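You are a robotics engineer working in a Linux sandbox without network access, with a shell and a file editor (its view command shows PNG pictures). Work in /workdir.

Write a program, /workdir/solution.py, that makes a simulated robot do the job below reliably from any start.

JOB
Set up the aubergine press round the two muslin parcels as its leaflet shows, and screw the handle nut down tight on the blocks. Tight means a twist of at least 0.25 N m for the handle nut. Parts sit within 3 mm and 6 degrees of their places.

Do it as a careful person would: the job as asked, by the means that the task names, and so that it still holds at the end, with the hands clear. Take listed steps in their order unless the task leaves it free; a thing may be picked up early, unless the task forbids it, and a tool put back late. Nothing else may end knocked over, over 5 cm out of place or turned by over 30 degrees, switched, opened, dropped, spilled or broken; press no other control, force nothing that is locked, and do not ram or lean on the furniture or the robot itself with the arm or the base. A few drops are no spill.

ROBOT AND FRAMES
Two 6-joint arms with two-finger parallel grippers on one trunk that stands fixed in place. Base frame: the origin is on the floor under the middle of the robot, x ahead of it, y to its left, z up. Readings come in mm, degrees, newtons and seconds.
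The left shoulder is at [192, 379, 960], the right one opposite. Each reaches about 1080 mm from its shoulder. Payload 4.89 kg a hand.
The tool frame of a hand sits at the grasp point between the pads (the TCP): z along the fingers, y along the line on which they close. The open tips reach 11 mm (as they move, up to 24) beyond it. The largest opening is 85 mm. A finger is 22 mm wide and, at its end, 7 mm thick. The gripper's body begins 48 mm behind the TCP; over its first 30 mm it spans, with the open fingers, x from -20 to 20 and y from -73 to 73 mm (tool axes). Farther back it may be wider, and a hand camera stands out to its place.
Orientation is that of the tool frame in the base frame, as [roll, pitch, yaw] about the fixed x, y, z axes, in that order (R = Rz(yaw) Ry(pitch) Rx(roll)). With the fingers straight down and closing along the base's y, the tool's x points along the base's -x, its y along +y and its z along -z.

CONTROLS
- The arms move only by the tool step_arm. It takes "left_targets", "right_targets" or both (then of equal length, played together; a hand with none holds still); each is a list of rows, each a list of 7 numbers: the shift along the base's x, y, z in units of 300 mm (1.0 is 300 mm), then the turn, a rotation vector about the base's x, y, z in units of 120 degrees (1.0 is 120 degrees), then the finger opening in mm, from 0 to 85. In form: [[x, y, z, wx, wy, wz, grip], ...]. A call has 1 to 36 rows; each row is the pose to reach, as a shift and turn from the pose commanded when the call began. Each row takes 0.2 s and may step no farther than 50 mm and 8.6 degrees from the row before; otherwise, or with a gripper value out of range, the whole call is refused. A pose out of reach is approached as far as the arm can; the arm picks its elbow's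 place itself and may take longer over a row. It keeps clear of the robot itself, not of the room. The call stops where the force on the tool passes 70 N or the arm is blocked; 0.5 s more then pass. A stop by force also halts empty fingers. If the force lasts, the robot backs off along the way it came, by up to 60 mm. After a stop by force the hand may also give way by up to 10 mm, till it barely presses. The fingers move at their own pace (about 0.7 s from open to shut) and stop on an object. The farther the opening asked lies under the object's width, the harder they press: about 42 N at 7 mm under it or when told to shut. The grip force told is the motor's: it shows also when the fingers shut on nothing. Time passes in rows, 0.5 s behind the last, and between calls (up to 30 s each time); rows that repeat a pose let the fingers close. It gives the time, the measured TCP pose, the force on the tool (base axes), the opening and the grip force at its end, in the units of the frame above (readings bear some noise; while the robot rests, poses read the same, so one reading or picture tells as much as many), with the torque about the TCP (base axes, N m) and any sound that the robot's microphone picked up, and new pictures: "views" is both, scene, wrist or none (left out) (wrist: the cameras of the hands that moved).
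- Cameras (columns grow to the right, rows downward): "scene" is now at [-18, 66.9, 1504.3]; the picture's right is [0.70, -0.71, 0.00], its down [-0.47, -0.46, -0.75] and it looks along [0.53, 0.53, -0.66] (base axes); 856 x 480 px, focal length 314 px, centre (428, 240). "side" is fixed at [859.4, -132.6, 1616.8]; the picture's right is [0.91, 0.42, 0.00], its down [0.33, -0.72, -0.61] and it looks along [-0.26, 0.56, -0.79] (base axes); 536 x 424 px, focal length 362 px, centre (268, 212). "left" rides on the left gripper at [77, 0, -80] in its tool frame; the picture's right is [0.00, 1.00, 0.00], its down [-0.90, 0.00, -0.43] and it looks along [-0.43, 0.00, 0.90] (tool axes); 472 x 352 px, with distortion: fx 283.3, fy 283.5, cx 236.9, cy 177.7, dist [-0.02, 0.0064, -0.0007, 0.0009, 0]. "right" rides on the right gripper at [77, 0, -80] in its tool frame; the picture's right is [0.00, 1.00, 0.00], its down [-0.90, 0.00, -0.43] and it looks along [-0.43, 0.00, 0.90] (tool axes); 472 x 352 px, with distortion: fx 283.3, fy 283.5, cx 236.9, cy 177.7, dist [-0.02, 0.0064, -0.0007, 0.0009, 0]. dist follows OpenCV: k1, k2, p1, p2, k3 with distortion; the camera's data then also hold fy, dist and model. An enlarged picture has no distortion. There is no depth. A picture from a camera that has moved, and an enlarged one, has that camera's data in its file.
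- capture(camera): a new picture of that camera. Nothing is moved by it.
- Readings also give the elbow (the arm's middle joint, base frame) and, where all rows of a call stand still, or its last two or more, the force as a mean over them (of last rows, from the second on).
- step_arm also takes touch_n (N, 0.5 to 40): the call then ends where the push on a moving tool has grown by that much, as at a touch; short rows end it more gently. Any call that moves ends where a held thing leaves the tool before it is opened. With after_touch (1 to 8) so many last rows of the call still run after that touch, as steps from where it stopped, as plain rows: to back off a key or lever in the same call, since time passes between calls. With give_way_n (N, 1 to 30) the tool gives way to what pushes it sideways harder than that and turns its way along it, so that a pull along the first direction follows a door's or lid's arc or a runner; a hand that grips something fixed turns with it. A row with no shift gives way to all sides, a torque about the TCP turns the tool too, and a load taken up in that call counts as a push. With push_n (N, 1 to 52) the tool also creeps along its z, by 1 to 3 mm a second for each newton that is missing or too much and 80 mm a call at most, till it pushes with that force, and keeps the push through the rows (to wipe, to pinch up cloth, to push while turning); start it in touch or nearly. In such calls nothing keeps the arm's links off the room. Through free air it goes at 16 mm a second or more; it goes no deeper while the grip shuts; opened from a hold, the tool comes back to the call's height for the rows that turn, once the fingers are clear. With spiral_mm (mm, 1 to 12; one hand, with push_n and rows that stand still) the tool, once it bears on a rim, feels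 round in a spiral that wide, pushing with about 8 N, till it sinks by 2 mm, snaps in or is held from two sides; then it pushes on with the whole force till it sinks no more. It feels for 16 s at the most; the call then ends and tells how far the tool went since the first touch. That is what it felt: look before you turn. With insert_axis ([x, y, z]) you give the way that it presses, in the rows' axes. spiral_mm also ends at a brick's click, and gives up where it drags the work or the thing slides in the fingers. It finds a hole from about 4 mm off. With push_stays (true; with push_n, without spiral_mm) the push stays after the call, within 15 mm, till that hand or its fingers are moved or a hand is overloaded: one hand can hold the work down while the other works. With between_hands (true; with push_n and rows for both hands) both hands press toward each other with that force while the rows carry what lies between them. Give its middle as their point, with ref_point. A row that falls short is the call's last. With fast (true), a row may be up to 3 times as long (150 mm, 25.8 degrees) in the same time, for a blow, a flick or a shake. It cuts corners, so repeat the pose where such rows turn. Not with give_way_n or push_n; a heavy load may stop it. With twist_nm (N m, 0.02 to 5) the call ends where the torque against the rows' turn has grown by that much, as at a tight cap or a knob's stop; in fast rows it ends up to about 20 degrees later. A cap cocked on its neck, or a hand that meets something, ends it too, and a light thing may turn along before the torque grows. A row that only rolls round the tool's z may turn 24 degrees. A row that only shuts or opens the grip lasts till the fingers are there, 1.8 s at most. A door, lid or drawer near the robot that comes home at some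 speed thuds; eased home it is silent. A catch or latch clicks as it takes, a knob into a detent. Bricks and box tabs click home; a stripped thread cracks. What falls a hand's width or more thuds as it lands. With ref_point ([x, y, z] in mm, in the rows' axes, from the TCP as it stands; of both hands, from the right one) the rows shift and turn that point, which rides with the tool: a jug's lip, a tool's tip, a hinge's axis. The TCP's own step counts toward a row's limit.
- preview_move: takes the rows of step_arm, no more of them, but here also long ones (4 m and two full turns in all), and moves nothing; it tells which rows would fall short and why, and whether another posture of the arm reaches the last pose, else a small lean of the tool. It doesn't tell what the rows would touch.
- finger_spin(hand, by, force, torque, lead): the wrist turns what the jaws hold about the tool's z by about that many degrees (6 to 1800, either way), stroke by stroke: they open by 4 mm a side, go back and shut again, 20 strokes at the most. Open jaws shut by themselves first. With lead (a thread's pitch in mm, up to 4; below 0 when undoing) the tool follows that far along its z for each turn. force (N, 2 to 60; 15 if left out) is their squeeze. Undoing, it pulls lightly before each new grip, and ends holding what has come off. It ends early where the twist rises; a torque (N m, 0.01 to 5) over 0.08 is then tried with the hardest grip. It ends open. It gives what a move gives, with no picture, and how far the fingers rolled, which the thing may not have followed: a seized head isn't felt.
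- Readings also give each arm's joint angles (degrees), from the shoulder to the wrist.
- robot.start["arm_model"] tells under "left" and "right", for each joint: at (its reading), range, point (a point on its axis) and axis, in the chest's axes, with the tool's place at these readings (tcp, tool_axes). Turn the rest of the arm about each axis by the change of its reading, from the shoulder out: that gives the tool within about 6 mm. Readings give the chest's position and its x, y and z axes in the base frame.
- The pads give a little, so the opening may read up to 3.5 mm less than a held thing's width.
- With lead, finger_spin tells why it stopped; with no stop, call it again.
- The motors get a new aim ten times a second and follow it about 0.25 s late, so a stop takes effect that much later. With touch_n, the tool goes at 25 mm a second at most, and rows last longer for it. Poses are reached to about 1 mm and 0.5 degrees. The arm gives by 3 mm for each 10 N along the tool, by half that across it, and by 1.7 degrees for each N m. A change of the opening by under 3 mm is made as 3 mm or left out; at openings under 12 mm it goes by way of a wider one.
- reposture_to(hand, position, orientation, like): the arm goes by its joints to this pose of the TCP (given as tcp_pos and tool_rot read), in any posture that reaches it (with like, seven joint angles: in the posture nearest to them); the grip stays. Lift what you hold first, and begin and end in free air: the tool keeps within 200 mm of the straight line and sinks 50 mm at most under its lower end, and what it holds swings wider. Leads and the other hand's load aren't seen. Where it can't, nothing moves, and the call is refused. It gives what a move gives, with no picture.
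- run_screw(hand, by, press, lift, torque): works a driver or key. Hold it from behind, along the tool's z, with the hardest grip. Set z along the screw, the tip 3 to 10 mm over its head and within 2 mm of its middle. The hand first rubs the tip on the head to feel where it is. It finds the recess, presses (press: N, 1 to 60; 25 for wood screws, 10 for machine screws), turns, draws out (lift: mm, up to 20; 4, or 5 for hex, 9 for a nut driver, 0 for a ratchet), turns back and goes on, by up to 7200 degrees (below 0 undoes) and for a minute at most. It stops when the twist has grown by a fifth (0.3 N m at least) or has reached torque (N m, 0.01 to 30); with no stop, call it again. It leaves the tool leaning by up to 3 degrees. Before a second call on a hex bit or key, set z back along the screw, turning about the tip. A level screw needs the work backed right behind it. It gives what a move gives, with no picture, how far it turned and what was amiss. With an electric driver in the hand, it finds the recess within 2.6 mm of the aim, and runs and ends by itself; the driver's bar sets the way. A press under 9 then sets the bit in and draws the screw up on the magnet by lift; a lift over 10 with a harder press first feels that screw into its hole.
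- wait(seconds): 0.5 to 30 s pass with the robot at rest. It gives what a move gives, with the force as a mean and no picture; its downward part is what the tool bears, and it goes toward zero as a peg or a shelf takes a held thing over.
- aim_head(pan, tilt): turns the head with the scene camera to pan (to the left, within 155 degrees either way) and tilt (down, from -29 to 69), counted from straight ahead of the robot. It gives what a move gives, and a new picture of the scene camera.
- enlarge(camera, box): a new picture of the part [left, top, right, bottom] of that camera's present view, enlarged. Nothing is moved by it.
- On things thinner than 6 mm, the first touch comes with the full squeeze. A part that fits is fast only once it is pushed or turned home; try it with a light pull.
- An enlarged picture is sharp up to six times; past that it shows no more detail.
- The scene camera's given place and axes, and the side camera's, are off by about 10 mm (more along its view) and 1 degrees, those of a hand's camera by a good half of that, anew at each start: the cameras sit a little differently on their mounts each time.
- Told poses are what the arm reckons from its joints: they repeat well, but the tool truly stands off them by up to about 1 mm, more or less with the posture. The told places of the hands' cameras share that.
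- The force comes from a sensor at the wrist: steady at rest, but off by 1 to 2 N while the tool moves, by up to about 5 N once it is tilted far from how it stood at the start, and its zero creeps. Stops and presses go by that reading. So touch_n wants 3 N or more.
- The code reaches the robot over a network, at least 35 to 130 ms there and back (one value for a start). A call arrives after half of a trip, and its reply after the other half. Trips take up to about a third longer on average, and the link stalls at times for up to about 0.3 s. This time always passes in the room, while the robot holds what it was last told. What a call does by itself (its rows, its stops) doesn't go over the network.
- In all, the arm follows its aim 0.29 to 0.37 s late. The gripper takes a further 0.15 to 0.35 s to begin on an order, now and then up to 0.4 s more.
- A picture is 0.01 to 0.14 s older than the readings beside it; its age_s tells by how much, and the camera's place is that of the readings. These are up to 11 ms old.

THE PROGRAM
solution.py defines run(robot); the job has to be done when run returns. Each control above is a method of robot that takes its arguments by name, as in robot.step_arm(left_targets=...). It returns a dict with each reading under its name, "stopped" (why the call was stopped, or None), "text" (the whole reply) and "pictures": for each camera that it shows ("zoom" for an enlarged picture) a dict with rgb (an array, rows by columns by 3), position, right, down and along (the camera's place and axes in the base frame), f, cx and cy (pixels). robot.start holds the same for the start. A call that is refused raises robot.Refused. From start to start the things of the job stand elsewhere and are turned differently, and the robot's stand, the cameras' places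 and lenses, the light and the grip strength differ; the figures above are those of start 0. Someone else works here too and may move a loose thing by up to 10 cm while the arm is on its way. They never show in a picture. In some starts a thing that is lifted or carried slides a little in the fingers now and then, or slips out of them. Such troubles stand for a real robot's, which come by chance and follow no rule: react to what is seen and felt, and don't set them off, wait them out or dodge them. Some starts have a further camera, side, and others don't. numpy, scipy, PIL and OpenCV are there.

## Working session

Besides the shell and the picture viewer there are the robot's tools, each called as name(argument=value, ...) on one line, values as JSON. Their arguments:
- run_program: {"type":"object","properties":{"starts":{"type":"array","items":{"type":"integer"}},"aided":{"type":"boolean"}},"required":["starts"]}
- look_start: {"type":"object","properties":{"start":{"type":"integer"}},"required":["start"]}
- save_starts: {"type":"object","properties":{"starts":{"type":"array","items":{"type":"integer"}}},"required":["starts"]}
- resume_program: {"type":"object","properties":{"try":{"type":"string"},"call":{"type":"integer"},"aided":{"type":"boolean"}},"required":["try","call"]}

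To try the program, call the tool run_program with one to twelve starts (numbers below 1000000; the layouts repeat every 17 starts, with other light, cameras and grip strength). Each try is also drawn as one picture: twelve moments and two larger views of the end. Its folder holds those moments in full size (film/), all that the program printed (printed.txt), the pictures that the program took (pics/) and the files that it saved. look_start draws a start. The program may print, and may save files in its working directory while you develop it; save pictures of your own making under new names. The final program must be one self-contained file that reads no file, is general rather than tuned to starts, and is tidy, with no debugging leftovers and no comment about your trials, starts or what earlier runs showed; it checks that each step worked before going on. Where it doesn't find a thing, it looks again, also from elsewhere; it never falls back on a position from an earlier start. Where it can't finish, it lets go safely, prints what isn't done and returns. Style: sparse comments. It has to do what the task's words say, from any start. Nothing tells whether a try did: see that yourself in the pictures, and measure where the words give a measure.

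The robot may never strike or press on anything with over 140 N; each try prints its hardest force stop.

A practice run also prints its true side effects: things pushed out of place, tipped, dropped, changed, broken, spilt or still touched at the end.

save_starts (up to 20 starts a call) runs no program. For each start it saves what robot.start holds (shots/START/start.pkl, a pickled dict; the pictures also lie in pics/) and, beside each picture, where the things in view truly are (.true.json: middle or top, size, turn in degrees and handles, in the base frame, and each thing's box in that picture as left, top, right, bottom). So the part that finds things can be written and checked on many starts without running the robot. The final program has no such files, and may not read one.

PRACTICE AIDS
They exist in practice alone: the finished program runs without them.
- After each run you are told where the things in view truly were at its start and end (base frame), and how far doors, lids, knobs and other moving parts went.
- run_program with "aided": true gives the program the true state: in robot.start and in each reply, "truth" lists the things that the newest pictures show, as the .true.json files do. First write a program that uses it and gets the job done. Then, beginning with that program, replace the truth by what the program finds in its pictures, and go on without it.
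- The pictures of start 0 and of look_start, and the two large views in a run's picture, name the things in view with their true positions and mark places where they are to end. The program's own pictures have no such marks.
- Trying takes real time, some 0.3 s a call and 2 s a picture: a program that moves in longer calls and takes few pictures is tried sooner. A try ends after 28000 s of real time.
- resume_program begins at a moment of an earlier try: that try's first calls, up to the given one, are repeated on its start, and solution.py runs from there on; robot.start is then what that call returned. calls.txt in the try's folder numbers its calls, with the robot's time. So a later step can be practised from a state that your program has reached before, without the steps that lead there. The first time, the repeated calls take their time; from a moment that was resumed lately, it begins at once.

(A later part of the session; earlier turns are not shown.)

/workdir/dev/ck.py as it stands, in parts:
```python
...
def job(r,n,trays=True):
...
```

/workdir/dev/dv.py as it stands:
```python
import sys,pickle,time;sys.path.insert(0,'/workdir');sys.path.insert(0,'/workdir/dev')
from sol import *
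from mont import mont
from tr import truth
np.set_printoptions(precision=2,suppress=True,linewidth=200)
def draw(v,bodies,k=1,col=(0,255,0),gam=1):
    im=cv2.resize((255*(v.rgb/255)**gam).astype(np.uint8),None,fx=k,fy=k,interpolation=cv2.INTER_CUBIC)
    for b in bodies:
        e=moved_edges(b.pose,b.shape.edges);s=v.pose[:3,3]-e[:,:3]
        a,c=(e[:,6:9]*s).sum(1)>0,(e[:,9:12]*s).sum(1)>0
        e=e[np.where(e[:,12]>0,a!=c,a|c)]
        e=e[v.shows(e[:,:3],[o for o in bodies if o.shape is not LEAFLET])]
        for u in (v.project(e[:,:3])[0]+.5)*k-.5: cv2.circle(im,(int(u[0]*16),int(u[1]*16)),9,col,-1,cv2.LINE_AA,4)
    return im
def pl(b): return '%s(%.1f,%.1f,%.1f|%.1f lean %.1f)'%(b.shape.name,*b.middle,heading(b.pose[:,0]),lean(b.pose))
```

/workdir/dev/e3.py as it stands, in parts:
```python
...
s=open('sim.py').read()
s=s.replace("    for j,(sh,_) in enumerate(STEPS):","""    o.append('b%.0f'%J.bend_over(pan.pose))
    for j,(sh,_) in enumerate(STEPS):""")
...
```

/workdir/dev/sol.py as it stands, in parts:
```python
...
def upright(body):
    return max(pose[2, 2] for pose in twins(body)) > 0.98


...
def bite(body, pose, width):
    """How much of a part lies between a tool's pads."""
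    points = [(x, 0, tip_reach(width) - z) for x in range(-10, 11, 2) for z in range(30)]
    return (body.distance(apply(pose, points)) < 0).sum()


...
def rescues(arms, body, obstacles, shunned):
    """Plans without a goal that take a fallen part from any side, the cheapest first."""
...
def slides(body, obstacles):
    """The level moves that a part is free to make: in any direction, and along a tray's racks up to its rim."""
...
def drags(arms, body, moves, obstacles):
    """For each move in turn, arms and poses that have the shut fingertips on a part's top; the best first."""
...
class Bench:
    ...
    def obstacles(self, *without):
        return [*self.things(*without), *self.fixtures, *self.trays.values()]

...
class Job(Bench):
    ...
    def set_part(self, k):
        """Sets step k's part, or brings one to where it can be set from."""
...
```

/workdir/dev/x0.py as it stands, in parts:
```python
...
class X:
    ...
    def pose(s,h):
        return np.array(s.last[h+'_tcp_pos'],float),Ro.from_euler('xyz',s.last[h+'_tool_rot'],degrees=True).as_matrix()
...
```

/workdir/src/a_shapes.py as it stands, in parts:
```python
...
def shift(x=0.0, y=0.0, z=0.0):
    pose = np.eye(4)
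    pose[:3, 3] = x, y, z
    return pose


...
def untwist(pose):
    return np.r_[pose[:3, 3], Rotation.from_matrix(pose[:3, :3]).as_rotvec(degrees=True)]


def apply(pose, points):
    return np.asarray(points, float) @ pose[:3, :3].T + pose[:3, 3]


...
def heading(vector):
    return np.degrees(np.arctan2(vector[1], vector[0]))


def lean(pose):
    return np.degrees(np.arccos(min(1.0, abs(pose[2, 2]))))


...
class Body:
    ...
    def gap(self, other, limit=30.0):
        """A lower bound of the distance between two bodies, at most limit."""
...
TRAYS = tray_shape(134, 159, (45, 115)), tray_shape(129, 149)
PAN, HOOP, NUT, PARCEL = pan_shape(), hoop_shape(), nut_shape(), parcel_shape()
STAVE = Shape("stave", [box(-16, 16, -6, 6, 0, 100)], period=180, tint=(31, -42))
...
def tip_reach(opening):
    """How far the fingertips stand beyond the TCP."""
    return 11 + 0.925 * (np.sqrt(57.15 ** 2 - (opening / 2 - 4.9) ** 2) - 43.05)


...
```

```bash
cd /workdir; sed -n 441,870p src/f_job.py; cat dev/rec.py; cat dev/build.sh dev/res.sh dev/ck.py dev/hook_leaf.py dev/lg.sh
```

```text
        idle.move(idle.pose @ shift(z=-PASS_BACK), length=10)
        self.park(idle)
        if not passed:
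            raise Trouble(f"the {giver.load.shape.name} can't be handed over")
        self.set_down(taker, plan.goal)

    def draw_out(self, body):
        """Slides a part to where it can be pinched, with the shut fingertips on its top; False if there is no way."""
        others = self.obstacles(body)

        def merit(move):
            moved = Body(body.shape, shift(*move) @ body.pose)
            edge = apply(inv(self.frame), moved.middle)[1] + FRONT - 60
            bare = self.bare(apply(moved.pose, body.shape.core), self.views) if body.heights[0] < TRAY - 2 else 0
            return (min(moved.gap(other, 50) for other in others) + 8 * min(edge, 0) + 120 * bare - norm(move) / 10
                    - 20 * self.shunned[patch(body.pose), tuple(move)])

        def frees(move):
            return any(rescues(self.ready, Body(body.shape, shift(*move) @ body.pose), others, Counter()))

        moves = sorted(slides(body, others), key=merit, reverse=True)[:10]
        drag = next(drags(self.ready, body, filter(frees, moves), others), None)
        if drag is None:
            return False
        arm, pose, move = drag
        self.shunned[patch(body.pose), tuple(move)] += 1
        self.employ(arm)
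        arm.travel(raised(pose, 40), self.obstacles(), opening=0)
        self.loose.remove(body)
        self.doubts.append(body.middle + np.r_[move, 0] / 2)
        arm.lower(raised(pose, -5), 40, slow=14, touch=4)
        log("draw", body, move, arm.name, lean(pose), (arm.pose - pose)[:3, 3], arm.force, arm.stopped)
        pressed = raised(arm.pose, -2.5)
        arm.move(pressed, shift(*move * (1 + 3 / norm(move))) @ pressed, length=4, touch_n=20)
        log("drawn", (arm.pose - pose)[:3, 3], arm.force, arm.stopped)
        arm.rise(60)
        return True

    def make_room(self, body):
        """Takes the press a little away from a part beside it; False if that gains nothing."""
        def gap(move):
            return Body(PAN, move @ self.pan.pose).gap(body, 100)

        if gap(np.eye(4)) > 60:
            return False
        moves = [move for move in self.press_moves() if self.bend_over(move @ self.pan.pose) > 30]
        move = max(moves, key=gap, default=np.eye(4))
        if gap(move) < gap(np.eye(4)) + 25 or not self.carry_press(move):
            return False
        self.doubts.insert(0, body.middle)
        return True

    def take(self, plan):
        arm, body, grasp = plan.arm, plan.body, plan.grasp
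        body.pose, others = plan.start, self.things(body)

        def look(*offsets):
            view, before = arm.look(apply(body.pose, body.shape.corners)), body.middle
            tries = [Body(body.shape, shift(*offset) @ body.pose) for offset in ((0, 0), *offsets)]
            sure, seen = best_fit(tries, [view], on_level, others, (3, 2, 1.5, 1, 1))
            body.pose = seen.pose
            log("look", body, body.middle - before, sure, view=view, bodies=[body])
            return sure, norm(body.middle - before)

        def give_up():
            arm.rise(60)
            self.loose.remove(body)
            raise Lost(body)

        self.shunned[patch(body.pose @ grasp.pose)] += 1
        self.employ(arm)
        way = way_up(body.pose @ grasp.pose)
        hover = 22 + body.heights[1] - apply(body.pose @ grasp.pose, gripper(round(grasp.width)).corners)[:, 2].min()
        arm.travel(shift(*way * hover) @ body.pose @ grasp.pose, self.obstacles(), plan.opening)
        first, _ = look(*arc(4, 4))
        if first < 0.6:
            give_up()
        target = body.pose @ grasp.pose
        arm.lower(raised(target, -1.0 if body.shape is BOARD else 0), hover - 10, way=way)
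        log("down", untwist(inv(target) @ arm.pose), arm.force, arm.stopped)
        if upright(body):
            deep = (arm.pose - target)[2, 3] < (2.5 if body.shape in (BOARD, HOOP) else 5)
        else:
            if arm.stopped:
                arm.rise(1)
            deep = bite(body, arm.pose, grasp.width) > 0.45 * bite(body, target, grasp.width)
            log("bite", bite(body, arm.pose, grasp.width), bite(body, target, grasp.width))
        second, moved = look()
        if second < 0.6 * first or moved > 3 or not deep:
            give_up()
        arm.grip(grasp.width - 8)
        log("grip", arm.width, arm.squeeze, arm.force)
        if not arm.gripping or abs(arm.width + 0.5 - grasp.width) > 3:
            arm.grip(plan.opening)
            give_up()
        self.loose.remove(body)
        arm.load, arm.slid = Body(body.shape, inv(arm.pose) @ body.pose), 0.0
        arm.rise(60)
        self.check_hold(arm, arm.look(self.around_load(arm)))

    def around_load(self, arm):
        corners = apply(arm.held.pose, arm.load.shape.corners)
        return np.vstack([corners, corners - 10 * UP])

    def check_hold(self, arm, view, others=()):
        """Measures how the part lies in the fingers now, and whether it has slid down in them."""
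        if not arm.gripping:
            raise Trouble(f"the {arm.load.shape.name} slipped out")
        body = arm.held
        pose = slipped(body, arm.pose, view, np.arange(-arm.slid, 26 - arm.slid, 1.3), others)
        body.pose = body.pose if pose is None else pose
        rolled = [Body(PARCEL, body.pose @ turn(z=yaw)) for yaw in (-9, -6, -3, 3, 6, 9) if body.shape is PARCEL]
        firm = body if pose is None else None
        _, body = best_fit([body, *rolled], [view], lambda b: in_fingers(b, arm.pose, *((0.2, 0.3) if b is firm else (1, 1))),
                           others, (2, 1.5, 1, 0.8), 0.08)
        arm.slid = max(0.0, arm.slid + (arm.held.middle - body.middle)[2])
        log("hold", untwist(inv(arm.held.pose) @ body.pose), support(body, [view], others), arm.width, np.array(slipped.info[0]), *slipped.info[1:], *["SLID"] * (pose is not None), view=view, bodies=[body])
        arm.load.pose = inv(arm.pose) @ body.pose

    def let_go(self, arm):
        body = arm.held
        arm.grip(arm.width + (3.3 if body.shape is PARCEL else RELEASE))
        arm.load = None
        arm.rise(60)
        return body

    def set_down(self, arm, goal, anyhow=False):
        """Stands the held part on the table or a tray; anyhow lets it go at whatever height it touches."""
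        arm.travel(raised(goal @ inv(arm.load.pose), 55), self.obstacles())
        self.check_hold(arm, arm.look(self.around_load(arm)))
        arm.lower(raised(goal @ inv(arm.load.pose), -8 - arm.slid), 50, slow=20, touch=5)
        log("set_down", untwist(inv(goal) @ arm.held.pose), arm.force, arm.stopped)
        height = arm.held.pose[2, 3] - goal[2, 3]
        if not arm.gripping or height > 7 and not anyhow:
            raise Trouble("the part didn't come down on the table")
        body = self.let_go(arm)
        body.pose = shift(*(body.pose - goal)[:2, 3]) @ goal
        if abs(height) < 3 and goal[2, 2] > 0.999:
            self.loose.append(body)
        else:
            self.doubts.append(body.middle)

    def look_at_press(self, arm, clear=True):
        """Checks the pan and, while it hangs clear of its seat, the held part."""
        view = arm.look(np.vstack([apply(self.pan.pose, prism(arc(95), 0, 30)), self.around_load(arm)]))
        if clear or not arm.gripping:
            self.check_hold(arm, view, self.things())
        self.check_press(view, held=[arm.held])
        return view

    def put(self, arm, k, goal):
        """Seats the held part as step k asks and lets go of it."""
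        shape, entry, place = STEPS[k].shape, KIT[STEPS[k].shape].entry, inv(self.pan.pose) @ goal
        outward = self.pan.pose[:3, :2] @ apply(place, shape.middle)[:2]
        outward *= entry.outward / max(norm(outward), 1)

        def target():
            return self.pan.pose @ place @ inv(arm.load.pose)

        hovers = [shift(*outward * share) @ raised(target(), entry.hover) for share in (1, 0.7, 0.4, 0.2)]
        arm.travel(next((pose for pose in hovers if arm.posture(pose, 14.0)), hovers[-1]), self.obstacles())
        for attempt in range(3):
            self.look_at_press(arm)
            if arm.clearance(target(), self.obstacles(), arm.width + 3) < -2:
                raise Trouble(f"the {shape.name} lies badly in the fingers")
            arm.lower(raised(target(), 0 if entry.drop else -2.5 - arm.slid), entry.straight, 18 if shape in (STAVE, NUT) else 8)
            log("set", untwist(inv(target()) @ arm.pose), arm.force, arm.torque, arm.stopped)
            if attempt and shape in (STAVE, NUT) and arm.gripping and (arm.pose - target())[2, 3] > entry.sag:
                arm.feel_in()
                log("spiral", untwist(inv(target()) @ arm.pose), arm.force, arm.stopped)
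            if entry.drop and arm.stopped:
                arm.rise(0.8)
            view, body = self.look_at_press(arm, False), arm.held
            height = misfit(body, [self.pan.pose @ place])[0][2]
            down = height < entry.sag + 1.8 * attempt * (shape is BLOCK)
            if down and not entry.drop:
                body.pose = raised(body.pose, -height)
                if shape is not STAVE:
                    fit(body, [view], on_level(body, 0.5, 0.5), self.things(), (2, 1.5, 1, 0.8))
                arm.load.pose = inv(arm.pose) @ body.pose
            offset, angle = misfit(body, [self.pan.pose @ place])
            log("seat", offset, angle, "height", height, support(body, [view], self.things()), view=view, bodies=[body])
            if down and (shape is STAVE or norm(offset[:2]) < 1.5 + 0.4 * attempt and angle < 3.5):
                self.built[k] = Body(shape, raised(self.let_go(arm).pose, -entry.drop))
                return self.inspect(arm, k)
            if arm.slid > 5 and not down:
                break
            arm.rise(6 if down else 12)
        raise Trouble(f"the {shape.name} doesn't go into its place", self.pan.middle)

    def inspect(self, arm, k):
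        """Checks the part just set, and the others of its kind."""
        view, right = arm.look(apply(self.pan.pose, prism(arc(90), 0, 110))), True
        self.check_press(view)
        for j, body in self.built.items():
            if body.shape is STEPS[k].shape:
                goals, others = self.places(j), self.things(body)
                poses = [body.pose, min(goals, key=lambda goal: norm(goal - body.pose))]
                poses += [body.pose @ turn(z=yaw) for yaw in (-4, 4) if body.shape is PARCEL]
                tries = [Body(body.shape, pose) for pose in poses]
                sure, seen = best_fit(tries, [view], lambda b: on_level(b, yaw=2, height=0.3, tilt=0.5), others)
                log("placed" if j == k else "  other", j, *misfit(seen, goals), sure, *["WRONG"][:int(disorder(seen, goals) > 1)], view=view if j == k else None, bodies=[seen])
                if j == k or sure > 0.7:
                    body.pose = seen.pose
                    right = right and sure > 0.5 and disorder(seen, goals) < 1
        if not right:
            raise Trouble(f"a {STEPS[k].shape.name} seems to sit wrong", self.pan.middle)
        self.shunned.clear()

    def bend_over(self, pan):
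        """How far the better arm's elbow is still bent with its hand over the spindle."""
        postures = [arm.posture(pan @ at(0, 0, NUT_START + 28, yaw) @ HUB_GRASP.pose, 1.0)
                    for arm in self.ready for yaw in (0, 180)]
        return max((posture.bend for posture in postures if posture), default=0)

    def fetch_press(self):
        """Brings the press within the arms' reach."""
        move = max(self.press_moves(), default=None,
                   key=lambda move: min(self.bend_over(move @ self.pan.pose), 38) - norm(move[:2, 3]) / 20)
        if move is None or not self.carry_press(move):
            raise Trouble("the press is out of reach")

    def carry_press(self, move):
        """Lifts the press by its spindle and shifts it; False if no hand gets there."""
        plan = best_plan(self.ready, self.pan, [move @ self.pan.pose], self.obstacles(self.pan), self.shunned)
        if plan is None:
            return False
        arm = plan.arm
        self.employ(arm)
        arm.travel(raised(self.pan.pose @ plan.grasp.pose, 50), self.obstacles(), opening=40)
        self.check_press(arm.look(apply(self.pan.pose, prism(arc(95), 0, 100))))
        grip = self.pan.pose @ plan.grasp.pose
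        arm.lower(grip, 40)
        arm.grip(3)
        log("fetch", move[:2, 3], arm.width, arm.force, arm.stopped)
        if not arm.gripping or abs(arm.width - plan.grasp.width) > 3:
            arm.grip(40)
            raise Lost(self.pan)
        arm.move(raised(grip, 14), length=4)
        log("lift", arm.width, arm.force, arm.stopped)
        arm.move(move @ raised(grip, 14), length=5, touch_n=15)
        arm.lower(raised(arm.pose, -20), 20, slow=20, touch=8)
        log("fetched", untwist(inv(move @ grip) @ arm.pose), arm.force, arm.stopped)
        self.move_press(shift(*(arm.pose - grip)[:2, 3]) @ self.pan.pose)
        arm.grip(40)
        arm.rise(50)
        self.doubts.append(self.pan.middle)
        return True

    def grip_nut(self, arm, nut):
        """Takes the hub between the bar's arms, with the wrist wound back."""
        grasp = HUB_GRASP

        def target():
            return at(*self.pan.pose[:2, 3], nut.pose[2, 3], heading(nut.pose[:, 0])) @ grasp.pose

        for _ in range(2):
            posture = arm.posture(raised(target(), 28), 8.0)
            if posture is None or abs(posture.roll + 75) > 92:
                nut.pose = nut.pose @ turn(z=180)
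        above, now = raised(target(), 28), arm.posture(arm.pose, 5.0)
        if now and posture and norm((arm.pose - above)[:3, 3]) < 8 and lean(arm.pose) < 2:
            arm.roll(arm.posture(above, 8.0).roll - now.roll)
        else:
            arm.travel(above, self.obstacles(), grasp.width + 13)
        view, others = arm.look(apply(self.pan.pose, prism(arc(90), 0, 150))), self.things(nut)
        self.check_press(view)
        tries = [Body(NUT, nut.pose @ turn(z=wrap(yaw, 180))) for yaw in range(0, 180, 10)]
        sure, seen = best_fit(tries, [view], lambda body: on_level(body, 1, 5, 1), others, (3, 1.5, 1))
        log("nut", untwist(inv(nut.pose) @ seen.pose), seen.pose[2, 3] - TABLE, sure, view=view, bodies=[seen])
        if sure < 0.4:
            raise Trouble("the nut isn't seen on the spindle")
        nut.pose = seen.pose
        arm.lower(target(), 24, slow=0)
        if arm.pose[2, 3] > target()[2, 3] + 3:
            raise Trouble("the fingers don't get down to the nut's hub")
        arm.grip(grasp.width - 9)
        if not arm.gripping or abs(arm.width - grasp.width) > 3:
            raise Trouble("the fingers have no hold on the nut")

    def pull_tight(self, arm, zero):
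        """Turns on in small steps, till the fingers bear on the bar if need be; gives the greatest twist."""
        twists = [0.0]
        for _ in range(16):
            arm.play([arm.pose @ turn(z=angle) for angle in (1.5, 3, 3, 3)], twist_nm=0.5)
            twists.append(arm.torque[2] - zero)
            if twists[-1] >= TWIST_AIM or arm.stopped:
                break
        log("tight", np.array(twists), arm.width, arm.stopped)
        return max(twists)

    def screw_down(self):
        nut = self.built[len(STEPS) - 1]
        poses = [at(*nut.pose[:3, 3], yaw) @ HUB_GRASP.pose for yaw in (0, 120, 240)]
        arm = min(self.ready, key=lambda a: min(strain(a, pose, 28) for pose in poses) + self.shunned[a, NUT])
        self.shunned[arm, NUT] += 1
        self.employ(arm)
        twists = []
        for _ in range(30):
            self.grip_nut(arm, nut)
            zero, hold = arm.torque[2], inv(arm.pose) @ nut.pose
            if not arm.roll(min(180, 115 - arm.posture(arm.pose, 5.0).roll), 15, push_n=4, twist_nm=0.15):
                twists.append(self.pull_tight(arm, zero))
            nut.pose = arm.pose @ hold
            log("turn", nut.pose[2, 3] - TABLE, arm.force, arm.torque, zero, arm.stopped)
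            arm.grip(arm.width + 13)
            arm.rise(28)
            if twists and twists[-1] >= TWIST_AIM or sum(twist >= TWIST_ENOUGH for twist in twists) > 1:
                if nut.pose[2, 3] - TABLE > NUT_SEAT + 4:
                    raise Trouble("the nut binds above the blocks")
                self.tight = True
                return
        raise Trouble("the nut doesn't come tight")

    def free_hand(self, arm):
        """After a trouble: stands what the hand still holds where it is safe, and lifts the hand."""
        arm.read(self.robot.wait(seconds=0.5))
        if arm.load is None:
            arm.grip(max(arm.opening, arm.width + 10))
        elif not arm.gripping:
            self.doubts.append(arm.held.middle)
            arm.load = None
        if arm.pose[2, 3] < TABLE + 230:
            arm.rise(40)
        if arm.load is not None:
            self.put_aside(arm)

    def put_aside(self, arm):
        """Stands the held part in the open, or else lays it there as flat as the hold allows."""
        shape, hold = arm.load.shape, inv(arm.load.pose)

        def fitting(goals):
            return (goal for goal in goals if strain(arm, goal @ hold, 60) < 5
                    and min(map(Body(shape, goal).gap, self.obstacles())) > 4
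                    and arm.clearance(goal @ hold, self.obstacles(), min(85, arm.width + RELEASE)) > 0)

        def lying():
            bodies = [Body(shape, turn(z=yaw) @ turn(y=tilt) @ DOWN @ arm.load.pose)
                      for tilt in range(-54, 55, 9) for yaw in range(0, 360, 45)]
            places = np.array(self.open_places(shape, shape.radius + 5))
            for body, place in product(sorted(bodies, key=lambda b: round(b.middle[2] - b.heights[0])), places):
                yield shift(*place - (*body.middle[:2], body.heights[0])) @ body.pose

        goals = list(fitting(self.stops(shape))) or list(islice(fitting(lying()), 20))
        if not goals:
            raise Trouble(f"there is no place for the {shape.name}")
        tries = self.shunned[arm, "aside"]
        self.shunned[arm, "aside"] += 1
        self.set_down(arm, goals[5 * tries % len(goals)], tries % 2 == 1)

    def advance(self):
        """Does the next thing that is still to do."""
        todo = [k for k in range(len(STEPS)) if k not in self.built]
        if self.frame is None or not self.ready:
            self.find_press(first=int(self.frame is not None))
            for arm in self.arms:
                self.calibrate(arm)
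            if not self.ready:
                raise Trouble("no hand camera gets a good look at the pan")
        elif not self.surveyed:
            self.survey()
            self.surveyed = True
            self.seek(self.pan.middle)
        elif self.doubts:
            spot = self.doubts.pop()
            self.look_round(spot)
            if not self.doubts:
                self.seek(spot)
        elif len(todo) > 2 and self.bend_over(self.pan.pose) < 27:
            self.fetch_press()
        elif todo:
            self.set_part(todo[0])
        else:
            self.screw_down()

    def work(self):
        """Works until the press is tight or nothing gets it further; gives the last trouble."""
        rounds, trouble = Counter(), None
        while not self.tight and rounds[len(self.built)] < 40 and sum(rounds.values()) < 200:
            rounds[len(self.built)] += 1
            try:
                for arm in self.arms if trouble else ():
                    self.free_hand(arm)
                trouble = None
                checkpoint(self)
                self.advance()
            except (Trouble, self.robot.Refused) as error:
                trouble = error
                log("TROUBLE", str(error)[:200])
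                if getattr(error, "spot", None) is not None:
                    self.doubts.append(error.spot)
        return trouble

    def finish(self):
        """Lets go of anything still held, on whatever lies under it, and draws the arms back."""
        for arm in self.arms:
            for action in (self.free_hand, self.put_down_here, self.park):
                try:
                    action(arm)
                except (Trouble, self.robot.Refused) as error:
                    print("While clearing the hands:", error)

    def put_down_here(self, arm):
        if arm.load is not None:
            arm.lower(raised(arm.pose, TABLE - 2 - arm.held.heights[0]), 400, touch=5)
            self.let_go(arm)

    def faults(self):
        """What isn't done."""
        todo = Counter(step.shape.name for k, step in enumerate(STEPS) if k not in self.built)
        faults = [f"{count} x {name} not set" for name, count in todo.items()]
        faults += [f"a {body.shape.name} seems to sit off its place" for k, body in self.built.items()
                   if body.shape is not NUT and disorder(body, self.places(k)) > 1.15]
        return faults + ["the nut isn't tight"] * (not self.tight)


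def run(robot):
    job = Job(robot)
    trouble = job.work()
    job.finish()
    faults = job.faults()
    if faults:
        print("Not done:", "; ".join(faults) + ".", *([f"The last trouble: {trouble}."] if trouble else []))
    else:
        print("The press is set up and its nut is tight.")


import pickle, time as _time
from PIL import Image
class Rec:
    """Dev wrapper: records pictures."""
    def __init__(s,r): s.r=r; s.Refused=r.Refused; s.start=r.start; s.pics=[]; s.tag=''; s.last=r.start; s.n=0; s.logs=[]; s.k=0; s.calls=[]; s.t0=_time.time()
    def __getattr__(s,k):
        f=getattr(s.r,k)
        def g(**kw):
            s.n+=1
            if _time.time()-s.t0>CAP: raise TimeoutError('dev cap')
            o=f(**kw)
            if 'left_tcp_pos' in o: s.last=o
            s.calls.append((s.n,k,kw,{a:b for a,b in o.items() if a not in('pictures','truth')}))
            if o.get('truth'): s.truth=o['truth']
            if o.get('stopped') and 'as much as was asked' not in o['stopped']: log('  STOP',o['stopped'][:150])
            if k not in('capture','enlarge'):
                snd=[l for l in o['text'].split('\n') if 'sound' in l.lower() or 'heard' in l.lower()]
                if snd: log('  SOUND',*snd)
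            else:
                c=kw['camera']; s.pics.append(dict(pic=list(o['pictures'].values())[0],cam=c,tag=s.tag,n=s.n,wide=k=='capture' and c in HANDS,truth=o.get('truth'),w=s.last.get(c+'_gripper_width')))
            return o
        return g
    def save(s,**extra):
        pickle.dump(dict(pics=s.pics,logs=s.logs,calls=s.calls,**extra),open('rec.pkl','wb'))
np.set_printoptions(precision=2,suppress=True,linewidth=200)
def pl(b): return '%s(%.1f,%.1f,%.1f|%.1f lean %.1f)'%(b.shape.name,*b.middle,heading(b.pose[:,0]),lean(b.pose))
SH={s.name:s for s in (PAN,ROOM,LEAFLET,STAVE,HOOP,PARCEL,BOARD,BLOCK,NUT)}
def pk(b): return b and (b.shape.name,b.pose.copy())
def unpk(t): return t and Body(SH[t[0]],t[1])
def draw(v,bodies,k=1,col=(0,255,0)):
    im=cv2.resize(v.rgb.astype(np.uint8),None,fx=k,fy=k,interpolation=cv2.INTER_CUBIC)
    for b in bodies:
        e=moved_edges(b.pose,b.shape.edges); e=e[facing(e,v.pose[:3,3])[0]]
        e=e[v.shows(e[:,:3],[o for o in bodies if o.shape is not LEAFLET])]
        for u in (v.project(e[:,:3])[0]+.5)*k-.5: cv2.circle(im,(int(u[0]*16),int(u[1]*16)),9,col,-1,cv2.LINE_AA,4)
    return im
REC=None
def log(tag,*a,view=None,bodies=()):
    o=[pl(x) if isinstance(x,Body) else '%.2f'%x if isinstance(x,(float,np.floating)) else x[:24] if isinstance(x,str) and x.startswith('stopped in row') and tag!='  STOP' else x for x in a]
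    with open('log.txt','a') as f: print('%4d %4.0fs'%(REC.n,REC.last['time']),tag,*o,file=f)
    if view is not None:
        REC.logs.append(dict(tag=tag,n=REC.n,pic=len(REC.pics)-1,bodies=[pk(b) for b in bodies]))
        Image.fromarray(draw(view,bodies)).save('v%04d_%s.jpg'%(REC.n,tag.split()[0]),quality=92)
def checkpoint(J):
    pickle.dump(dict(n=REC.n,start={x:REC.start[x] for x in REC.start if x!='truth'},pan=pk(J.pan),fixtures=[pk(b) for b in J.fixtures],loose=[pk(b) for b in J.loose],built={k:pk(b) for k,b in J.built.items()},
        arms=[(a.mount,a.cast,a.calibrated,a.opening) for a in J.arms],st={a:getattr(J,a) for a in('frame','surveyed','refuted','doubts')},homes=[pk(b) for b in J.homes],trays={TRAYS.index(k):b.pose for k,b in J.trays.items()},
        views=[(p['pic'],p['cam'],p['w']) for p in REC.pics if p.get('wide')][-9:]),open('ck%04d.pkl'%REC.n,'wb'))
    log('=== ck',len(J.built))
    if len(J.built)>=STOP: raise StopIteration
def restore(robot,path):
    global REC
    D=pickle.load(open(path,'rb'))
    REC=Rec(robot); REC.start=D['start']; REC.n=D['n']; J=Job(REC); REC.last=D['start']
    J.pan=unpk(D['pan']); J.fixtures=[unpk(b) for b in D.get('fixtures') or [D['leaflet']]]; J.loose=[unpk(b) for b in D['loose']]; J.built={k:unpk(b) for k,b in D['built'].items()}
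    J.__dict__.update(D['st']); J.homes=[unpk(b) for b in D.get('homes') or [t for t in D['loose'] if t[0]!='stave']]
    r=REC.wait(seconds=0.5)
    for a,t in zip(J.arms,D['arms']): a.mount,a.cast,a.calibrated,a.opening=t; a.read(r)
    A={a.name:a for a in J.arms}
    J.views=[View(p,A[c].mount,w,A[c].cast) for p,c,w in D['views']]
    REC.pics=[dict(pic=p,cam=c,w=w,wide=True,n=0,tag='',truth=None) for p,c,w in D['views']]
    J.trays={TRAYS[k]:Body(TRAYS[k],p) for k,p in D.get('trays',{}).items()}
    if J.views and not J.trays: J.find_trays(J.views)
    if J.frame is not None:
        for a,o in zip(J.arms,J.arms[::-1]): o.neighbour=[Body(PARKED_ARM,J.parking(a))]
    return J
def judge(T):
    p=[t for t in T if 'pan' in t['name']]
    if not p: return 'no pan'
    P=at(*p[0]['centre'][:2],TABLE,p[0]['yaw'])@shift(0,8.5,0); o={}
    S=[t['centre'][:2] for t in T if 'stave' in t['name'] and norm(t['centre'][:2]-P[:2,3])<58]
    if len(S)==8: P[:2,3]=np.mean(S,0)
    N={'muslin parcel':(PARCEL,(0,25.7,26)),'basket stave':(STAVE,(0,0,50)),'steel hoop':(HOOP,(0,0,8.7)),'half board':(BOARD,(0,26.6,13)),'pressing block':(BLOCK,(0,0,12)),'handle nut':(NUT,(0,0,18.25))}
    for t in T:
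        if t['name'] in N:
            sh,c=N[t['name']]; G=[P@g for s in STEPS if s.shape is sh for g in s.places]
            if sh is PARCEL: G=[g@shift(0,-1.6,0) for g in G]
            if sh is NUT: G=[P@shift(z=NUT_SEAT)]
            d=min(norm(apply(g,c)-t['centre']) for g in G)
            a=0 if sh in ROUND else min(abs(wrap(heading(g[:,0])-t['yaw'],sh.period)) for g in G if norm(apply(g,c)-t['centre'])<d+.1)
            o.setdefault(sh.name[:6],[]).append('%.1f/%.0f'%(d,max(a,min(t['tilt'],180-t['tilt']))))
    return '; '.join('%s x%d %.1f/%d'%(k,len(v),max(float(x.split('/')[0]) for x in v),max(int(x.split('/')[1]) for x in v)) for k,v in o.items())
def drive(J):
    import traceback
    try:
        t=J.work()
        try:
            a=min(J.ready,key=lambda a:norm((a.pose-J.pan.pose)[:3,3])); a.rise(60); REC.truth=None; v=a.look(apply(J.pan.pose,prism(arc(100),0,150))); log('end',view=v,bodies=[J.pan,*J.built.values()])
            if REC.truth: print(judge(REC.truth)); log('JUDGE',judge(REC.truth))
        except Exception as e: print('judge',repr(e))
        J.finish()
        print('tight' if J.tight else 'NOT DONE %s'%t,J.faults(),len(J.built),'t=%.0f'%REC.last['time'],[l.split('TROUBLE')[1].strip()[:44] for l in open('log.txt') if 'TROUBLE' in l])
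    except StopIteration: print('reached',len(J.built),[l.split('TROUBLE')[1].strip()[:44] for l in open('log.txt') if 'TROUBLE' in l])
    except Exception: print(traceback.format_exc()[-900:])
    finally: REC.save(arms={a.name:(a.mount,a.cast) for a in J.arms})
def run(robot):
    global REC
    if RESUME: return drive(restore(robot,RESUME))
    REC=Rec(robot); drive(Job(REC))
RESUME=None; CAP=3300; STOP=99
#!/bin/bash
# build.sh [extra test file]
cd /workdir; cat src/[a-y]_*.py > dev/sol.py; cat dev/sol.py $1 > solution.py
#!/bin/bash
# res.sh RUN CALL [hook]: build a solution that resumes from a checkpoint
cd /workdir/dev; (cat rec.py $3; echo "RESUME='/workdir/runs/$1/ck$(printf %04d $2).pkl'") > t_all.py; ./build.sh dev/t_all.py; ls /workdir/runs/$1/ck$(printf %04d $2).pkl
# offline job from a checkpoint
from tt import *
import sol
sol.log=lambda *a,**k:None
class Fake:
    Refused=Exception
def job(r,n,trays=True):
    f=sorted(f for f in glob.glob(f'/workdir/runs/{r}/ck*.pkl') if int(f[-8:-4])<=n)[-1]; D=pickle.load(open(f,'rb'))
    R=Fake(); R.start=D['start']; J=Job(R); u=lambda t:Body(SH[t[0]],t[1])
    J.pan=u(D['pan']); J.fixtures=[u(b) for b in D['fixtures']]; J.loose=[u(b) for b in D['loose']]; J.built={k:u(b) for k,b in D['built'].items()}; J.__dict__.update(D['st']); J.homes=[u(b) for b in D.get('homes') or [t for t in D['loose'] if t[0]!='stave']]
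    for a,t in zip(J.arms,D['arms']): a.mount,a.cast,a.calibrated,a.opening=t
    A={a.name:a for a in J.arms}; J.views=[View(p,A[c].mount,w,A[c].cast) for p,c,w in D['views']]
    J.trays={TRAYS[k]:Body(TRAYS[k],p) for k,p in D.get('trays',{}).items()}
    if J.views and not J.trays and trays: J.find_trays(J.views)
    for a,o in zip(J.arms,J.arms[::-1]): o.neighbour=[Body(PARKED_ARM,J.parking(a))]
    return J

_restore=restore
def restore(robot,path):
    J=_restore(robot,path); P=spot_leaflet(J.views,J.frame)
    if P is not None: J.fixtures[1:]=[Body(LEAFLET,P)]
    return J
STOP=5
#!/bin/bash
# lg.sh RUN [from] [to] [extra pattern]
awk -v a=${2:-0} -v b=${3:-99999} '$1>=a && $1<=b' /workdir/runs/$1/log.txt | grep -E "TROUBLE|DROP|draw|SLID|examine|gone|WRONG|review|RELAY|JUDGE${4:+|$4}" | sed -E 's/ lean / L/g; s/\.[0-9]([,|])/\1/g; s/ +/ /g' | cut -c1-150
```

```bash
cd /workdir/dev; ls ../runs/035_start35/ck*.pkl | sed 's/.*ck//;s/.pkl//' | tr '\n' ' '; echo; ./lg.sh 035_start35 0 99999 'rescue|found|plan' | head -70; cat tt.py; nproc
```

```text
0106 0126 0138 0154 0166 0182 0195 0225 0237 0269 0281 0294 0306 0319 0323 0335 0348 0362 0369 0374 0380 0385 0390 0395 0400 0405 0410 0415 0421 0426 0431 0436 0442 0447 0453 0458 0463 0468 0473 0479 
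 119 271s review 2 13
 126 307s examine stave(942,-12,746|86.4 L90.0) 0.98 stave(942,-11,744|86.6 L90.0) 0.99 0.87
 126 307s found stave(942,-11,745|86.6 L90.0) 2.63
 126 307s plan 2 stave(942,-11,745|86.6 L90.0) left 50.00 32 48 9.47 RELAY [ 641.63 -176.52]
 133 349s TROUBLE the stave isn't where it was
 154 406s examine stave(942,-11,746|86.4 L90.0) 0.94 stave(942,-11,744|86.6 L89.9) 0.97 0.86
 154 406s found stave(942,-11,745|86.6 L90.0) 2.65
 154 406s plan 2 stave(942,-11,745|86.6 L90.0) left 50.00 32 48 10.22 RELAY [ 641.63 -176.52]
 161 450s TROUBLE the stave isn't where it was
 182 507s examine stave(942,-11,746|86.5 L90.0) 0.97 stave(942,-11,744|86.6 L89.9) 0.99 0.88
 182 507s found stave(942,-11,745|86.6 L90.0) 2.75
 182 507s plan 2 stave(942,-11,745|86.6 L90.0) left 60.00 32 48 11.72 RELAY [ 621.63 -136.52]
 190 560s TROUBLE the stave isn't where it was
 203 590s gone stave(873,173,795|4.1 L0.0)
 203 590s gone stave(986,182,790|91.5 L0.0)
 210 607s examine stave(868,109,751|174.0 L90.0) 0.92 stave(869,108,749|174.1 L89.7) 0.94 0.83
 210 607s found stave(869,108,750|174.1 L90.0) 2.74
 218 638s examine stave(942,-12,746|87.9 L90.0) 0.98 stave(942,-12,744|87.9 L89.9) 0.99 0.87
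 218 638s found stave(942,-12,745|87.9 L90.0) 2.70
 225 658s examine stave(769,220,751|71.7 L90.0) 0.88 stave(771,219,749|71.5 L89.9) 0.90 0.76
 225 658s found stave(770,219,750|71.5 L90.0) 2.03
 225 658s plan 2 stave(869,108,750|174.1 L90.0) right 30.00 32 48 8.94 direct
 232 685s TROUBLE the stave isn't where it was
 244 706s gone stave(730,258,795|60.5 L0.0)
 244 706s gone stave(864,225,795|73.5 L0.0)
 244 706s gone hoop(719,148,754|-0.0 L0.0)
 250 721s examine stave(869,108,751|173.9 L90.0) 0.91 stave(869,108,749|174.2 L89.7) 0.93 0.82
 250 721s found stave(869,108,750|174.1 L90.0) 2.49
 256 739s examine hoop(722,146,754|-0.0 L0.0) 0.92 hoop(723,145,753|-0.0 L0.2) 0.92 0.70
 256 739s found hoop(723,145,753|-0.0 L0.0) 1.87
 262 756s examine stave(933,206,751|74.1 L90.0) 0.55 stave(931,203,760|-102.9 L78.6) 0.96 0.78
 262 756s found stave(931,203,760|-102.9 L78.6) 1.66
 269 782s examine stave(1013,178,746|68.4 L90.0) 0.52 stave(1011,178,745|69.1 L89.2) 0.57 0.35
 269 782s found stave(1011,178,745|69.1 L89.2) 1.16
 269 782s plan 2 stave(869,108,750|174.1 L90.0) right 60.00 32 48 12.31 direct
 276 809s TROUBLE the stave isn't where it was
 294 845s examine stave(869,108,751|174.0 L90.0) 0.91 stave(869,108,749|174.2 L89.6) 0.91 0.80
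 294 845s found stave(869,108,750|174.1 L90.0) 2.48
 294 845s plan 2 stave(869,108,750|174.1 L90.0) right 60.00 32 48 12.80 direct
 301 872s TROUBLE the stave isn't where it was
 319 908s examine stave(869,108,751|174.0 L90.0) 0.88 stave(869,108,749|174.1 L89.7) 0.91 0.80
 319 908s found stave(869,108,750|174.1 L90.0) 2.46
 321 936s draw stave(770,219,750|71.5 L90.0) [-63.64 63.64] left 5.00 [ 0.08 -0.45 1.06] [-0.3 -0.4 0.7] stopped in row 16 (left 
 322 942s drawn [-63.62 63.75 -1.64] [ 0. -1. 0.2] None
 335 967s examine stave(741,249,751|73.6 L90.0) 0.88 stave(741,249,749|73.7 L89.9) 0.89 0.76
 335 967s found stave(741,249,750|73.7 L90.0) 2.62
 335 967s plan 2 stave(741,249,750|73.7 L90.0) right 30.00 32 48 8.44 direct
 343 993s TROUBLE the stave isn't where it was
 362 1034s examine stave(741,248,751|73.7 L90.0) 0.88 stave(741,249,749|73.7 L89.8) 0.87 0.75
 362 1034s found stave(741,249,750|73.7 L90.0) 2.66
 362 1034s plan 2 stave(741,249,750|73.7 L90.0) right 40.00 32 48 9.25 direct
 365 1055s TROUBLE the right arm didn't arrive (None)
 369 1060s plan 2 stave(741,249,750|-106.3 L90.0) right 30.00 32 48 9.72 direct
 370 1064s TROUBLE the right arm didn't arrive (None)
 374 1069s plan 2 stave(741,249,750|-106.3 L90.0) right 50.00 32 48 9.99 direct
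 376 1072s TROUBLE row 1 steps farther than a row can; nothing moved
 380 1077s plan 2 stave(741,249,750|-106.3 L90.0) right 40.00 32 48 10.25 direct
 381 1081s TROUBLE the right arm didn't arrive (None)
 385 1086s plan 2 stave(741,249,750|-106.3 L90.0) right 50.00 32 48 10.32 direct
 386 1089s TROUBLE the right arm didn't arrive (None)
 390 1094s plan 2 stave(741,249,750|-106.3 L90.0) right 30.00 32 48 10.47 direct
 391 1097s TROUBLE the right arm didn't arrive (None)
 395 1102s plan 2 stave(741,249,750|-106.3 L90.0) right 30.00 32 48 10.72 direct
 396 1106s TROUBLE the right arm didn't arrive (None)
 400 1111s plan 2 stave(741,249,750|-106.3 L90.0) right 40.00 32 48 10.75 direct
 401 1114s TROUBLE the right arm didn't arrive (None)
 405 1119s plan 2 stave(741,249,750|-106.3 L90.0) right 30.00 32 48 10.93 direct
 406 1122s TROUBLE the right arm didn't arrive (None)
 410 1127s plan 2 stave(741,249,750|-106.3 L90.0) right 40.00 32 48 10.95 direct
 411 1131s TROUBLE the right arm didn't arrive (None)
# estimate vs truth for logged bodies
from dv import *
import glob
SH={s.name:s for s in (PAN,ROOM,LEAFLET,STAVE,HOOP,PARCEL,BOARD,BLOCK,NUT)}
N={'stave':'basket stave','hoop':'steel hoop','parcel':'muslin parcel','half board':'half board','block':'pressing block','handle nut':'handle nut','pan':'red press pan'}
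def load(r): return pickle.load(open(glob.glob('/workdir/runs/'+r+'*')[0]+'/rec.pkl','rb'))
def view(D,L):
    p=D['pics'][L['pic']]; m,c=D['arms'][p['cam']]; return View(p['pic'],m,p['w'],c)
def tru(D,L,b):
    T=[t for t in D['pics'][L['pic']]['truth'] or [] if t['name']==N[b.shape.name]]
    return min(T,key=lambda t:norm(t['centre']-b.middle),default=None)
if __name__=='__main__':
    D=load(sys.argv[1])
    for L in D['logs']:
        if int(sys.argv[2])<=L['n']<=int(sys.argv[3]) and L['tag']!='pan':
            n,P=L['bodies'][0]; b=Body(SH[n],P); t=tru(D,L,b)
            if t: print(L['n'],L['tag'],n,'est-true',(b.middle-t['centre'])@P[:3,:3],'lean %.1f true %d'%(lean(P),t['tilt']),'yaw %.1f'%wrap(heading(P[:,0])-t['yaw'],180))
2
```

```bash
cd /workdir/dev; cat > w1.py <<'E'
from ck import *
import time
class Stop(Exception): pass
def pl(b): return '%s(%.0f,%.0f,%.0f|%.0f L%.0f)'%(b.shape.name,*b.middle,heading(b.pose[:,0]),lean(b.pose))
def dry(J,k):
    def take(plan):
        P=plan.start@plan.grasp.pose
        print('  take',pl(plan.body),plan.arm.name,'lean %.0f w %.0f open %.0f'%(lean(P),plan.grasp.width,plan.opening),'tips',apply(P,(0,0,tip_reach(plan.grasp.width))).round(0),'bite',bite(Body(plan.body.shape,plan.start),P,plan.grasp.width),'goal',None if plan.goal is None else plan.goal[:3,3].round(0)); raise Stop
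    def employ(arm): print('  drag',arm.name); raise Stop
    J.take=take; J.employ=employ; J.make_room=lambda b:print('  make_room')
    t=time.time()
    try: J.set_part(k)
    except Stop: pass
    except Trouble as e: print('  TROUBLE',e)
    print('  %.0f s'%(time.time()-t),[ (k,v) for k,v in J.shunned.items() if len(k)==2 and isinstance(k[1],tuple)])
if __name__=='__main__':
    r=sys.argv[1]
    for n in map(int,sys.argv[2:]):
        J=job(r,n); print(n,'trays',[(untwist(inv(J.frame)@t.pose)[[0,1,5]]).round(0) for t in J.trays.values()],[pl(b) for b in J.loose if not upright(b)])
        for b in J.loose:
            if not upright(b): print('   in tray frame',[apply(inv(t.pose),b.middle).round(0) for t in J.trays.values()][:1],'gap',[round(b.gap(t),1) for t in J.trays.values()])
        dry(J,min(k for k in range(17) if k not in J.built))
E
python3 w1.py 035_start35 126 225 335
```

```text
126 trays [array([-252.,   30.,   -3.]), array([273.,   0.,  -1.])] ['stave(942,-12,745|87 L90)']
   in tray frame [array([158., 158.,   5.])] gap [np.float64(5.5), 30.0]
  drag right
  10 s [(((np.float64(36.0), np.float64(-1.0), np.float64(29.0)), (np.float64(-41.57457896300791), np.float64(-17.220754456429034))), 1)]
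225 trays [array([-251.,   28.,   -3.])] ['stave(870,109,750|174 L90)', 'stave(943,-13,745|88 L90)', 'stave(771,219,750|72 L90)']
   in tray frame [array([37., 85., 10.])] gap [np.float64(-2.0)]
   in tray frame [array([157., 160.,   5.])] gap [np.float64(6.2)]
   in tray frame [array([-72., -16.,  10.])] gap [np.float64(-2.5)]
  make_room
  drag right
  31 s [(((np.float64(36.0), np.float64(-1.0), np.float64(29.0)), (np.float64(-31.819805153394647), np.float64(-31.819805153394636))), 1)]
335 trays [array([-247.,   33.,   -4.])] ['stave(943,-13,745|88 L90)', 'stave(931,204,760|-103 L79)', 'stave(1011,179,745|69 L89)', 'stave(870,109,750|174 L90)', 'stave(741,249,751|74 L90)']
   in tray frame [array([150., 159.,   5.])] gap [np.float64(-0.1)]
   in tray frame [array([-66., 139.,  20.])] gap [np.float64(-2.3)]
   in tray frame [array([-44., 220.,   5.])] gap [np.float64(8.1)]
   in tray frame [array([31., 81., 10.])] gap [np.float64(3.1)]
   in tray frame [array([-104.,  -53.,   11.])] gap [np.float64(-2.5)]
  take stave(931,204,760|-103 L79) left lean 1 w 32 open 47 tips [897. 212. 762.] bite 131 goal None
  5 s []
```

```bash
cd /workdir/dev; cat > w2.py <<'E'
from w1 import *
J=job(sys.argv[1],int(sys.argv[2]))
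T=J.trays[TRAYS[0]]
for b in J.loose:
    if upright(b): continue
    L=inv(T.pose)@b.pose
    print(pl(b),'in tray',apply(inv(T.pose),b.middle).round(1),'dir',L[:3,2].round(2),'corners',apply(L,b.shape.corners).min(0).round(1),apply(L,b.shape.corners).max(0).round(1))
    others=J.obstacles(b)
    S=list(slides(b,others)); print(len(S),[ (m@T.pose[:2,:2]).round(0).tolist() for m in S])
    for m in S:
        t=time.time(); r=next(rescues(J.ready,Body(b.shape,shift(*m)@b.pose),others,Counter()),None)
        if r: print('   frees',(m@T.pose[:2,:2]).round(0),r.arm.name,r.grasp.width,r.opening,'%.1fs'%(time.time()-t), 'drag',bool(next(drags(J.ready,b,[m],others),None)))
print([ (pl(b),apply(inv(T.pose),b.middle).round(0)) for b in J.loose if upright(b) and b.shape in(STAVE,HOOP)])
E
python3 w2.py 035_start35 225
```

```text
stave(870,109,750|174 L90) in tray [37.  85.1 10.5] dir [-1.    0.08 -0.  ] corners [-14.2  65.    4.5] [ 88.1 105.3  16.5]
14 [[-2.0, 4.0], [-3.0, 3.0], [-4.0, 1.0], [-44.0, -1.0], [-26.0, -11.0], [-12.0, -13.0], [-4.0, -11.0], [0.0, -12.0], [6.0, -13.0], [14.0, -14.0], [32.0, -12.0], [44.0, 1.0], [-44.0, -0.0], [44.0, 0.0]]
   frees [44.  1.] left 32 47 1.3s drag True
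   frees [44.  0.] left 32 47 1.3s drag True
stave(943,-13,745|88 L90) in tray [157.  160.4   5.2] dir [ 0.02  1.   -0.  ] corners [140.2 110.1  -0.8] [173.9 210.6  11.2]
24 [[-2.0, 4.0], [-3.0, 3.0], [-7.0, 3.0], [-6.0, -0.0], [-7.0, -3.0], [-7.0, -7.0], [-7.0, -19.0], [2.0, -90.0], [1.0, -45.0], [2.0, -106.0], [24.0, -55.0], [18.0, -41.0], [43.0, -42.0], [32.0, -31.0], [78.0, -31.0], [42.0, -16.0], [90.0, 2.0], [45.0, 1.0], [110.0, 2.0], [7.0, 3.0], [3.0, 3.0], [-6.0, -0.0], [90.0, 0.0], [45.0, 0.0]]
   frees [ 24. -55.] right 32 47 0.4s drag True
   frees [ 18. -41.] right 32 47 0.3s drag True
   frees [ 43. -42.] right 32 47 0.3s drag True
   frees [ 32. -31.] right 32 47 0.3s drag True
   frees [ 78. -31.] right 32 47 0.4s drag True
   frees [ 42. -16.] right 32 47 0.3s drag True
   frees [90.  2.] right 32 47 0.3s drag True
   frees [45.  1.] right 32 47 0.3s drag True
   frees [110.   2.] right 32 47 0.3s drag True
   frees [90.  0.] right 32 47 0.3s drag True
   frees [45.  0.] right 32 47 0.3s drag True
stave(771,219,750|72 L90) in tray [-71.6 -15.7  10.5] dir [ 0.3   0.95 -0.  ] corners [-101.8  -68.2    4.5] [-41.4  36.8  16.5]
5 [[-0.0, 6.0], [-2.0, 5.0], [-3.0, 3.0], [-4.0, 1.0], [2.0, 6.0]]
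[('stave(736,32,795|144 L0)', array([117., -47.,  55.])), ('stave(798,260,795|129 L0)', array([-112.,   10.,   55.])), ('stave(730,258,795|61 L0)', array([-110.,  -57.,   55.])), ('stave(864,226,795|74 L0)', array([-80.,  77.,  55.])), ('stave(833,176,795|89 L0)', array([-30.,  47.,  55.])), ('hoop(719,148,755|-0 L0)', array([  0., -66.,  15.]))]
```

```bash
cd /workdir/dev; ./res.sh 034_start35 105 hook_leaf.py
```

```text
/workdir/runs/034_start35/ck0105.pkl
```

resume_program(try="034_start35", call=105)

```text
start 35: the program ran to its end; ended at 485 s after 84 calls; force stops 0; side effects: none; picture: runs/036_start35/film.png
truly, at the start (base frame, mm): red press pan middle [761.0, -116.0, 813.0], turned -88.0 degrees; basket stave middle [796.0, 260.0, 795.0], turned -51.0 degrees; basket stave middle [832.0, 177.0, 795.0], turned -91.0 degrees; basket stave middle [729.0, 259.0, 795.0], turned 60.0 degrees; basket stave middle [735.0, 33.0, 795.0], turned -36.0 degrees; basket stave middle [871.0, 174.0, 795.0], turned -175.0 degrees; basket stave middle [984.0, 184.0, 790.0], turned -88.0 degrees; basket stave middle [862.0, 227.0, 795.0], turned -106.0 degrees; basket stave middle [871.0, 27.0, 795.0], turned -12.0 degrees; steel hoop middle [718.0, 149.0, 754.0], turned -91.0 degrees; muslin parcel middle [879.0, -318.0, 771.0], turned -89.0 degrees; half board middle [810.0, -319.0, 758.0], turned -89.0 degrees; pressing block middle [708.0, -287.0, 757.0], turned -89.0 degrees; muslin parcel middle [881.0, -433.0, 771.0], turned -89.0 degrees; half board middle [812.0, -435.0, 758.0], turned -89.0 degrees; pressing block middle [709.0, -339.0, 757.0], turned -89.0 degrees
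truly, at the end (base frame, mm): red press pan middle [761.0, -116.0, 813.0], turned -88.0 degrees; basket stave middle [796.0, 260.0, 795.0], turned -51.0 degrees; basket stave middle [832.0, 177.0, 795.0], turned -91.0 degrees; basket stave middle [824.0, -114.0, 802.0], turned 92.0 degrees; basket stave middle [809.0, -154.0, 802.0], turned 47.0 degrees; basket stave middle [871.0, 174.0, 795.0], turned -175.0 degrees; basket stave middle [984.0, 184.0, 790.0], turned -88.0 degrees; basket stave middle [862.0, 227.0, 795.0], turned -106.0 degrees; basket stave middle [771.0, -170.0, 802.0], turned 2.0 degrees; steel hoop middle [718.0, 149.0, 754.0], turned -91.0 degrees; muslin parcel middle [796.0, -115.0, 792.0], turned -88.0 degrees; half board middle [810.0, -319.0, 758.0], turned -89.0 degrees; pressing block middle [708.0, -287.0, 757.0], turned -89.0 degrees; muslin parcel middle [744.0, -118.0, 792.0], turned 93.0 degrees; half board middle [812.0, -435.0, 758.0], turned -89.0 degrees; pressing block middle [709.0, -339.0, 757.0], turned -89.0 degrees
reached 5 []
```

```bash
cd /workdir/dev; ./lg.sh 036_start35 0 99999 'rescue|found|plan|tray|bite|pass|set_down|grip'
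```

```text
 106 237s tray [13.82 5.94 -3.13] 0.65
 106 237s tray [ 7.54 -24.77 -1.07] 0.74
 113 260s tray [-0.32 -0.83 0.15] 0.81
 119 273s review 2 13
 126 307s examine stave(942,-11,746|86.5 L90.0) 0.99 stave(942,-11,744|86.6 L89.9) 0.99 0.87
 126 307s found stave(942,-11,745|86.6 L90.0) 2.38
 128 329s draw stave(942,-11,745|86.6 L90.0) [-17.22 -41.57] right 20.00 [-0.26 -0.23 0.57] [0.3 1. 0.7] stopped in row 17 (right
 129 333s drawn [-18.06 -42.73 0.67] [1.6 3.2 5.1] None
 137 354s tray [ 0.9 -1.62 0.04] 0.97
 145 381s examine stave(925,-53,746|84.1 L90.0) 0.86 stave(926,-53,744|84.1 L89.8) 0.88 0.78
 145 381s found stave(926,-53,745|84.1 L90.0) 2.75
 145 381s plan 2 stave(926,-53,745|84.1 L90.0) right 50.00 32 48 10.98 direct
 149 404s bite 68 66
 151 406s grip 32.00 27.90 [0.4 0.7 0.8]
 160 423s plan 3 stave(736,31,795|144.3 L0.0) right 0.00 12 28 0.83 direct
 165 437s grip 12.10 29.20 [0.5 0.5 0.6]
 175 459s plan 4 stave(730,258,795|60.5 L0.0) right 20.00 12 28 3.26 direct
 180 470s grip 12.10 28.70 [ 0.7 1. -0.2]
```

```bash
cd /workdir/dev; cat hook_s10.py; ./res.sh 035_start35 225 hook_s10.py
```

```text
STOP=10
/workdir/runs/035_start35/ck0225.pkl
```

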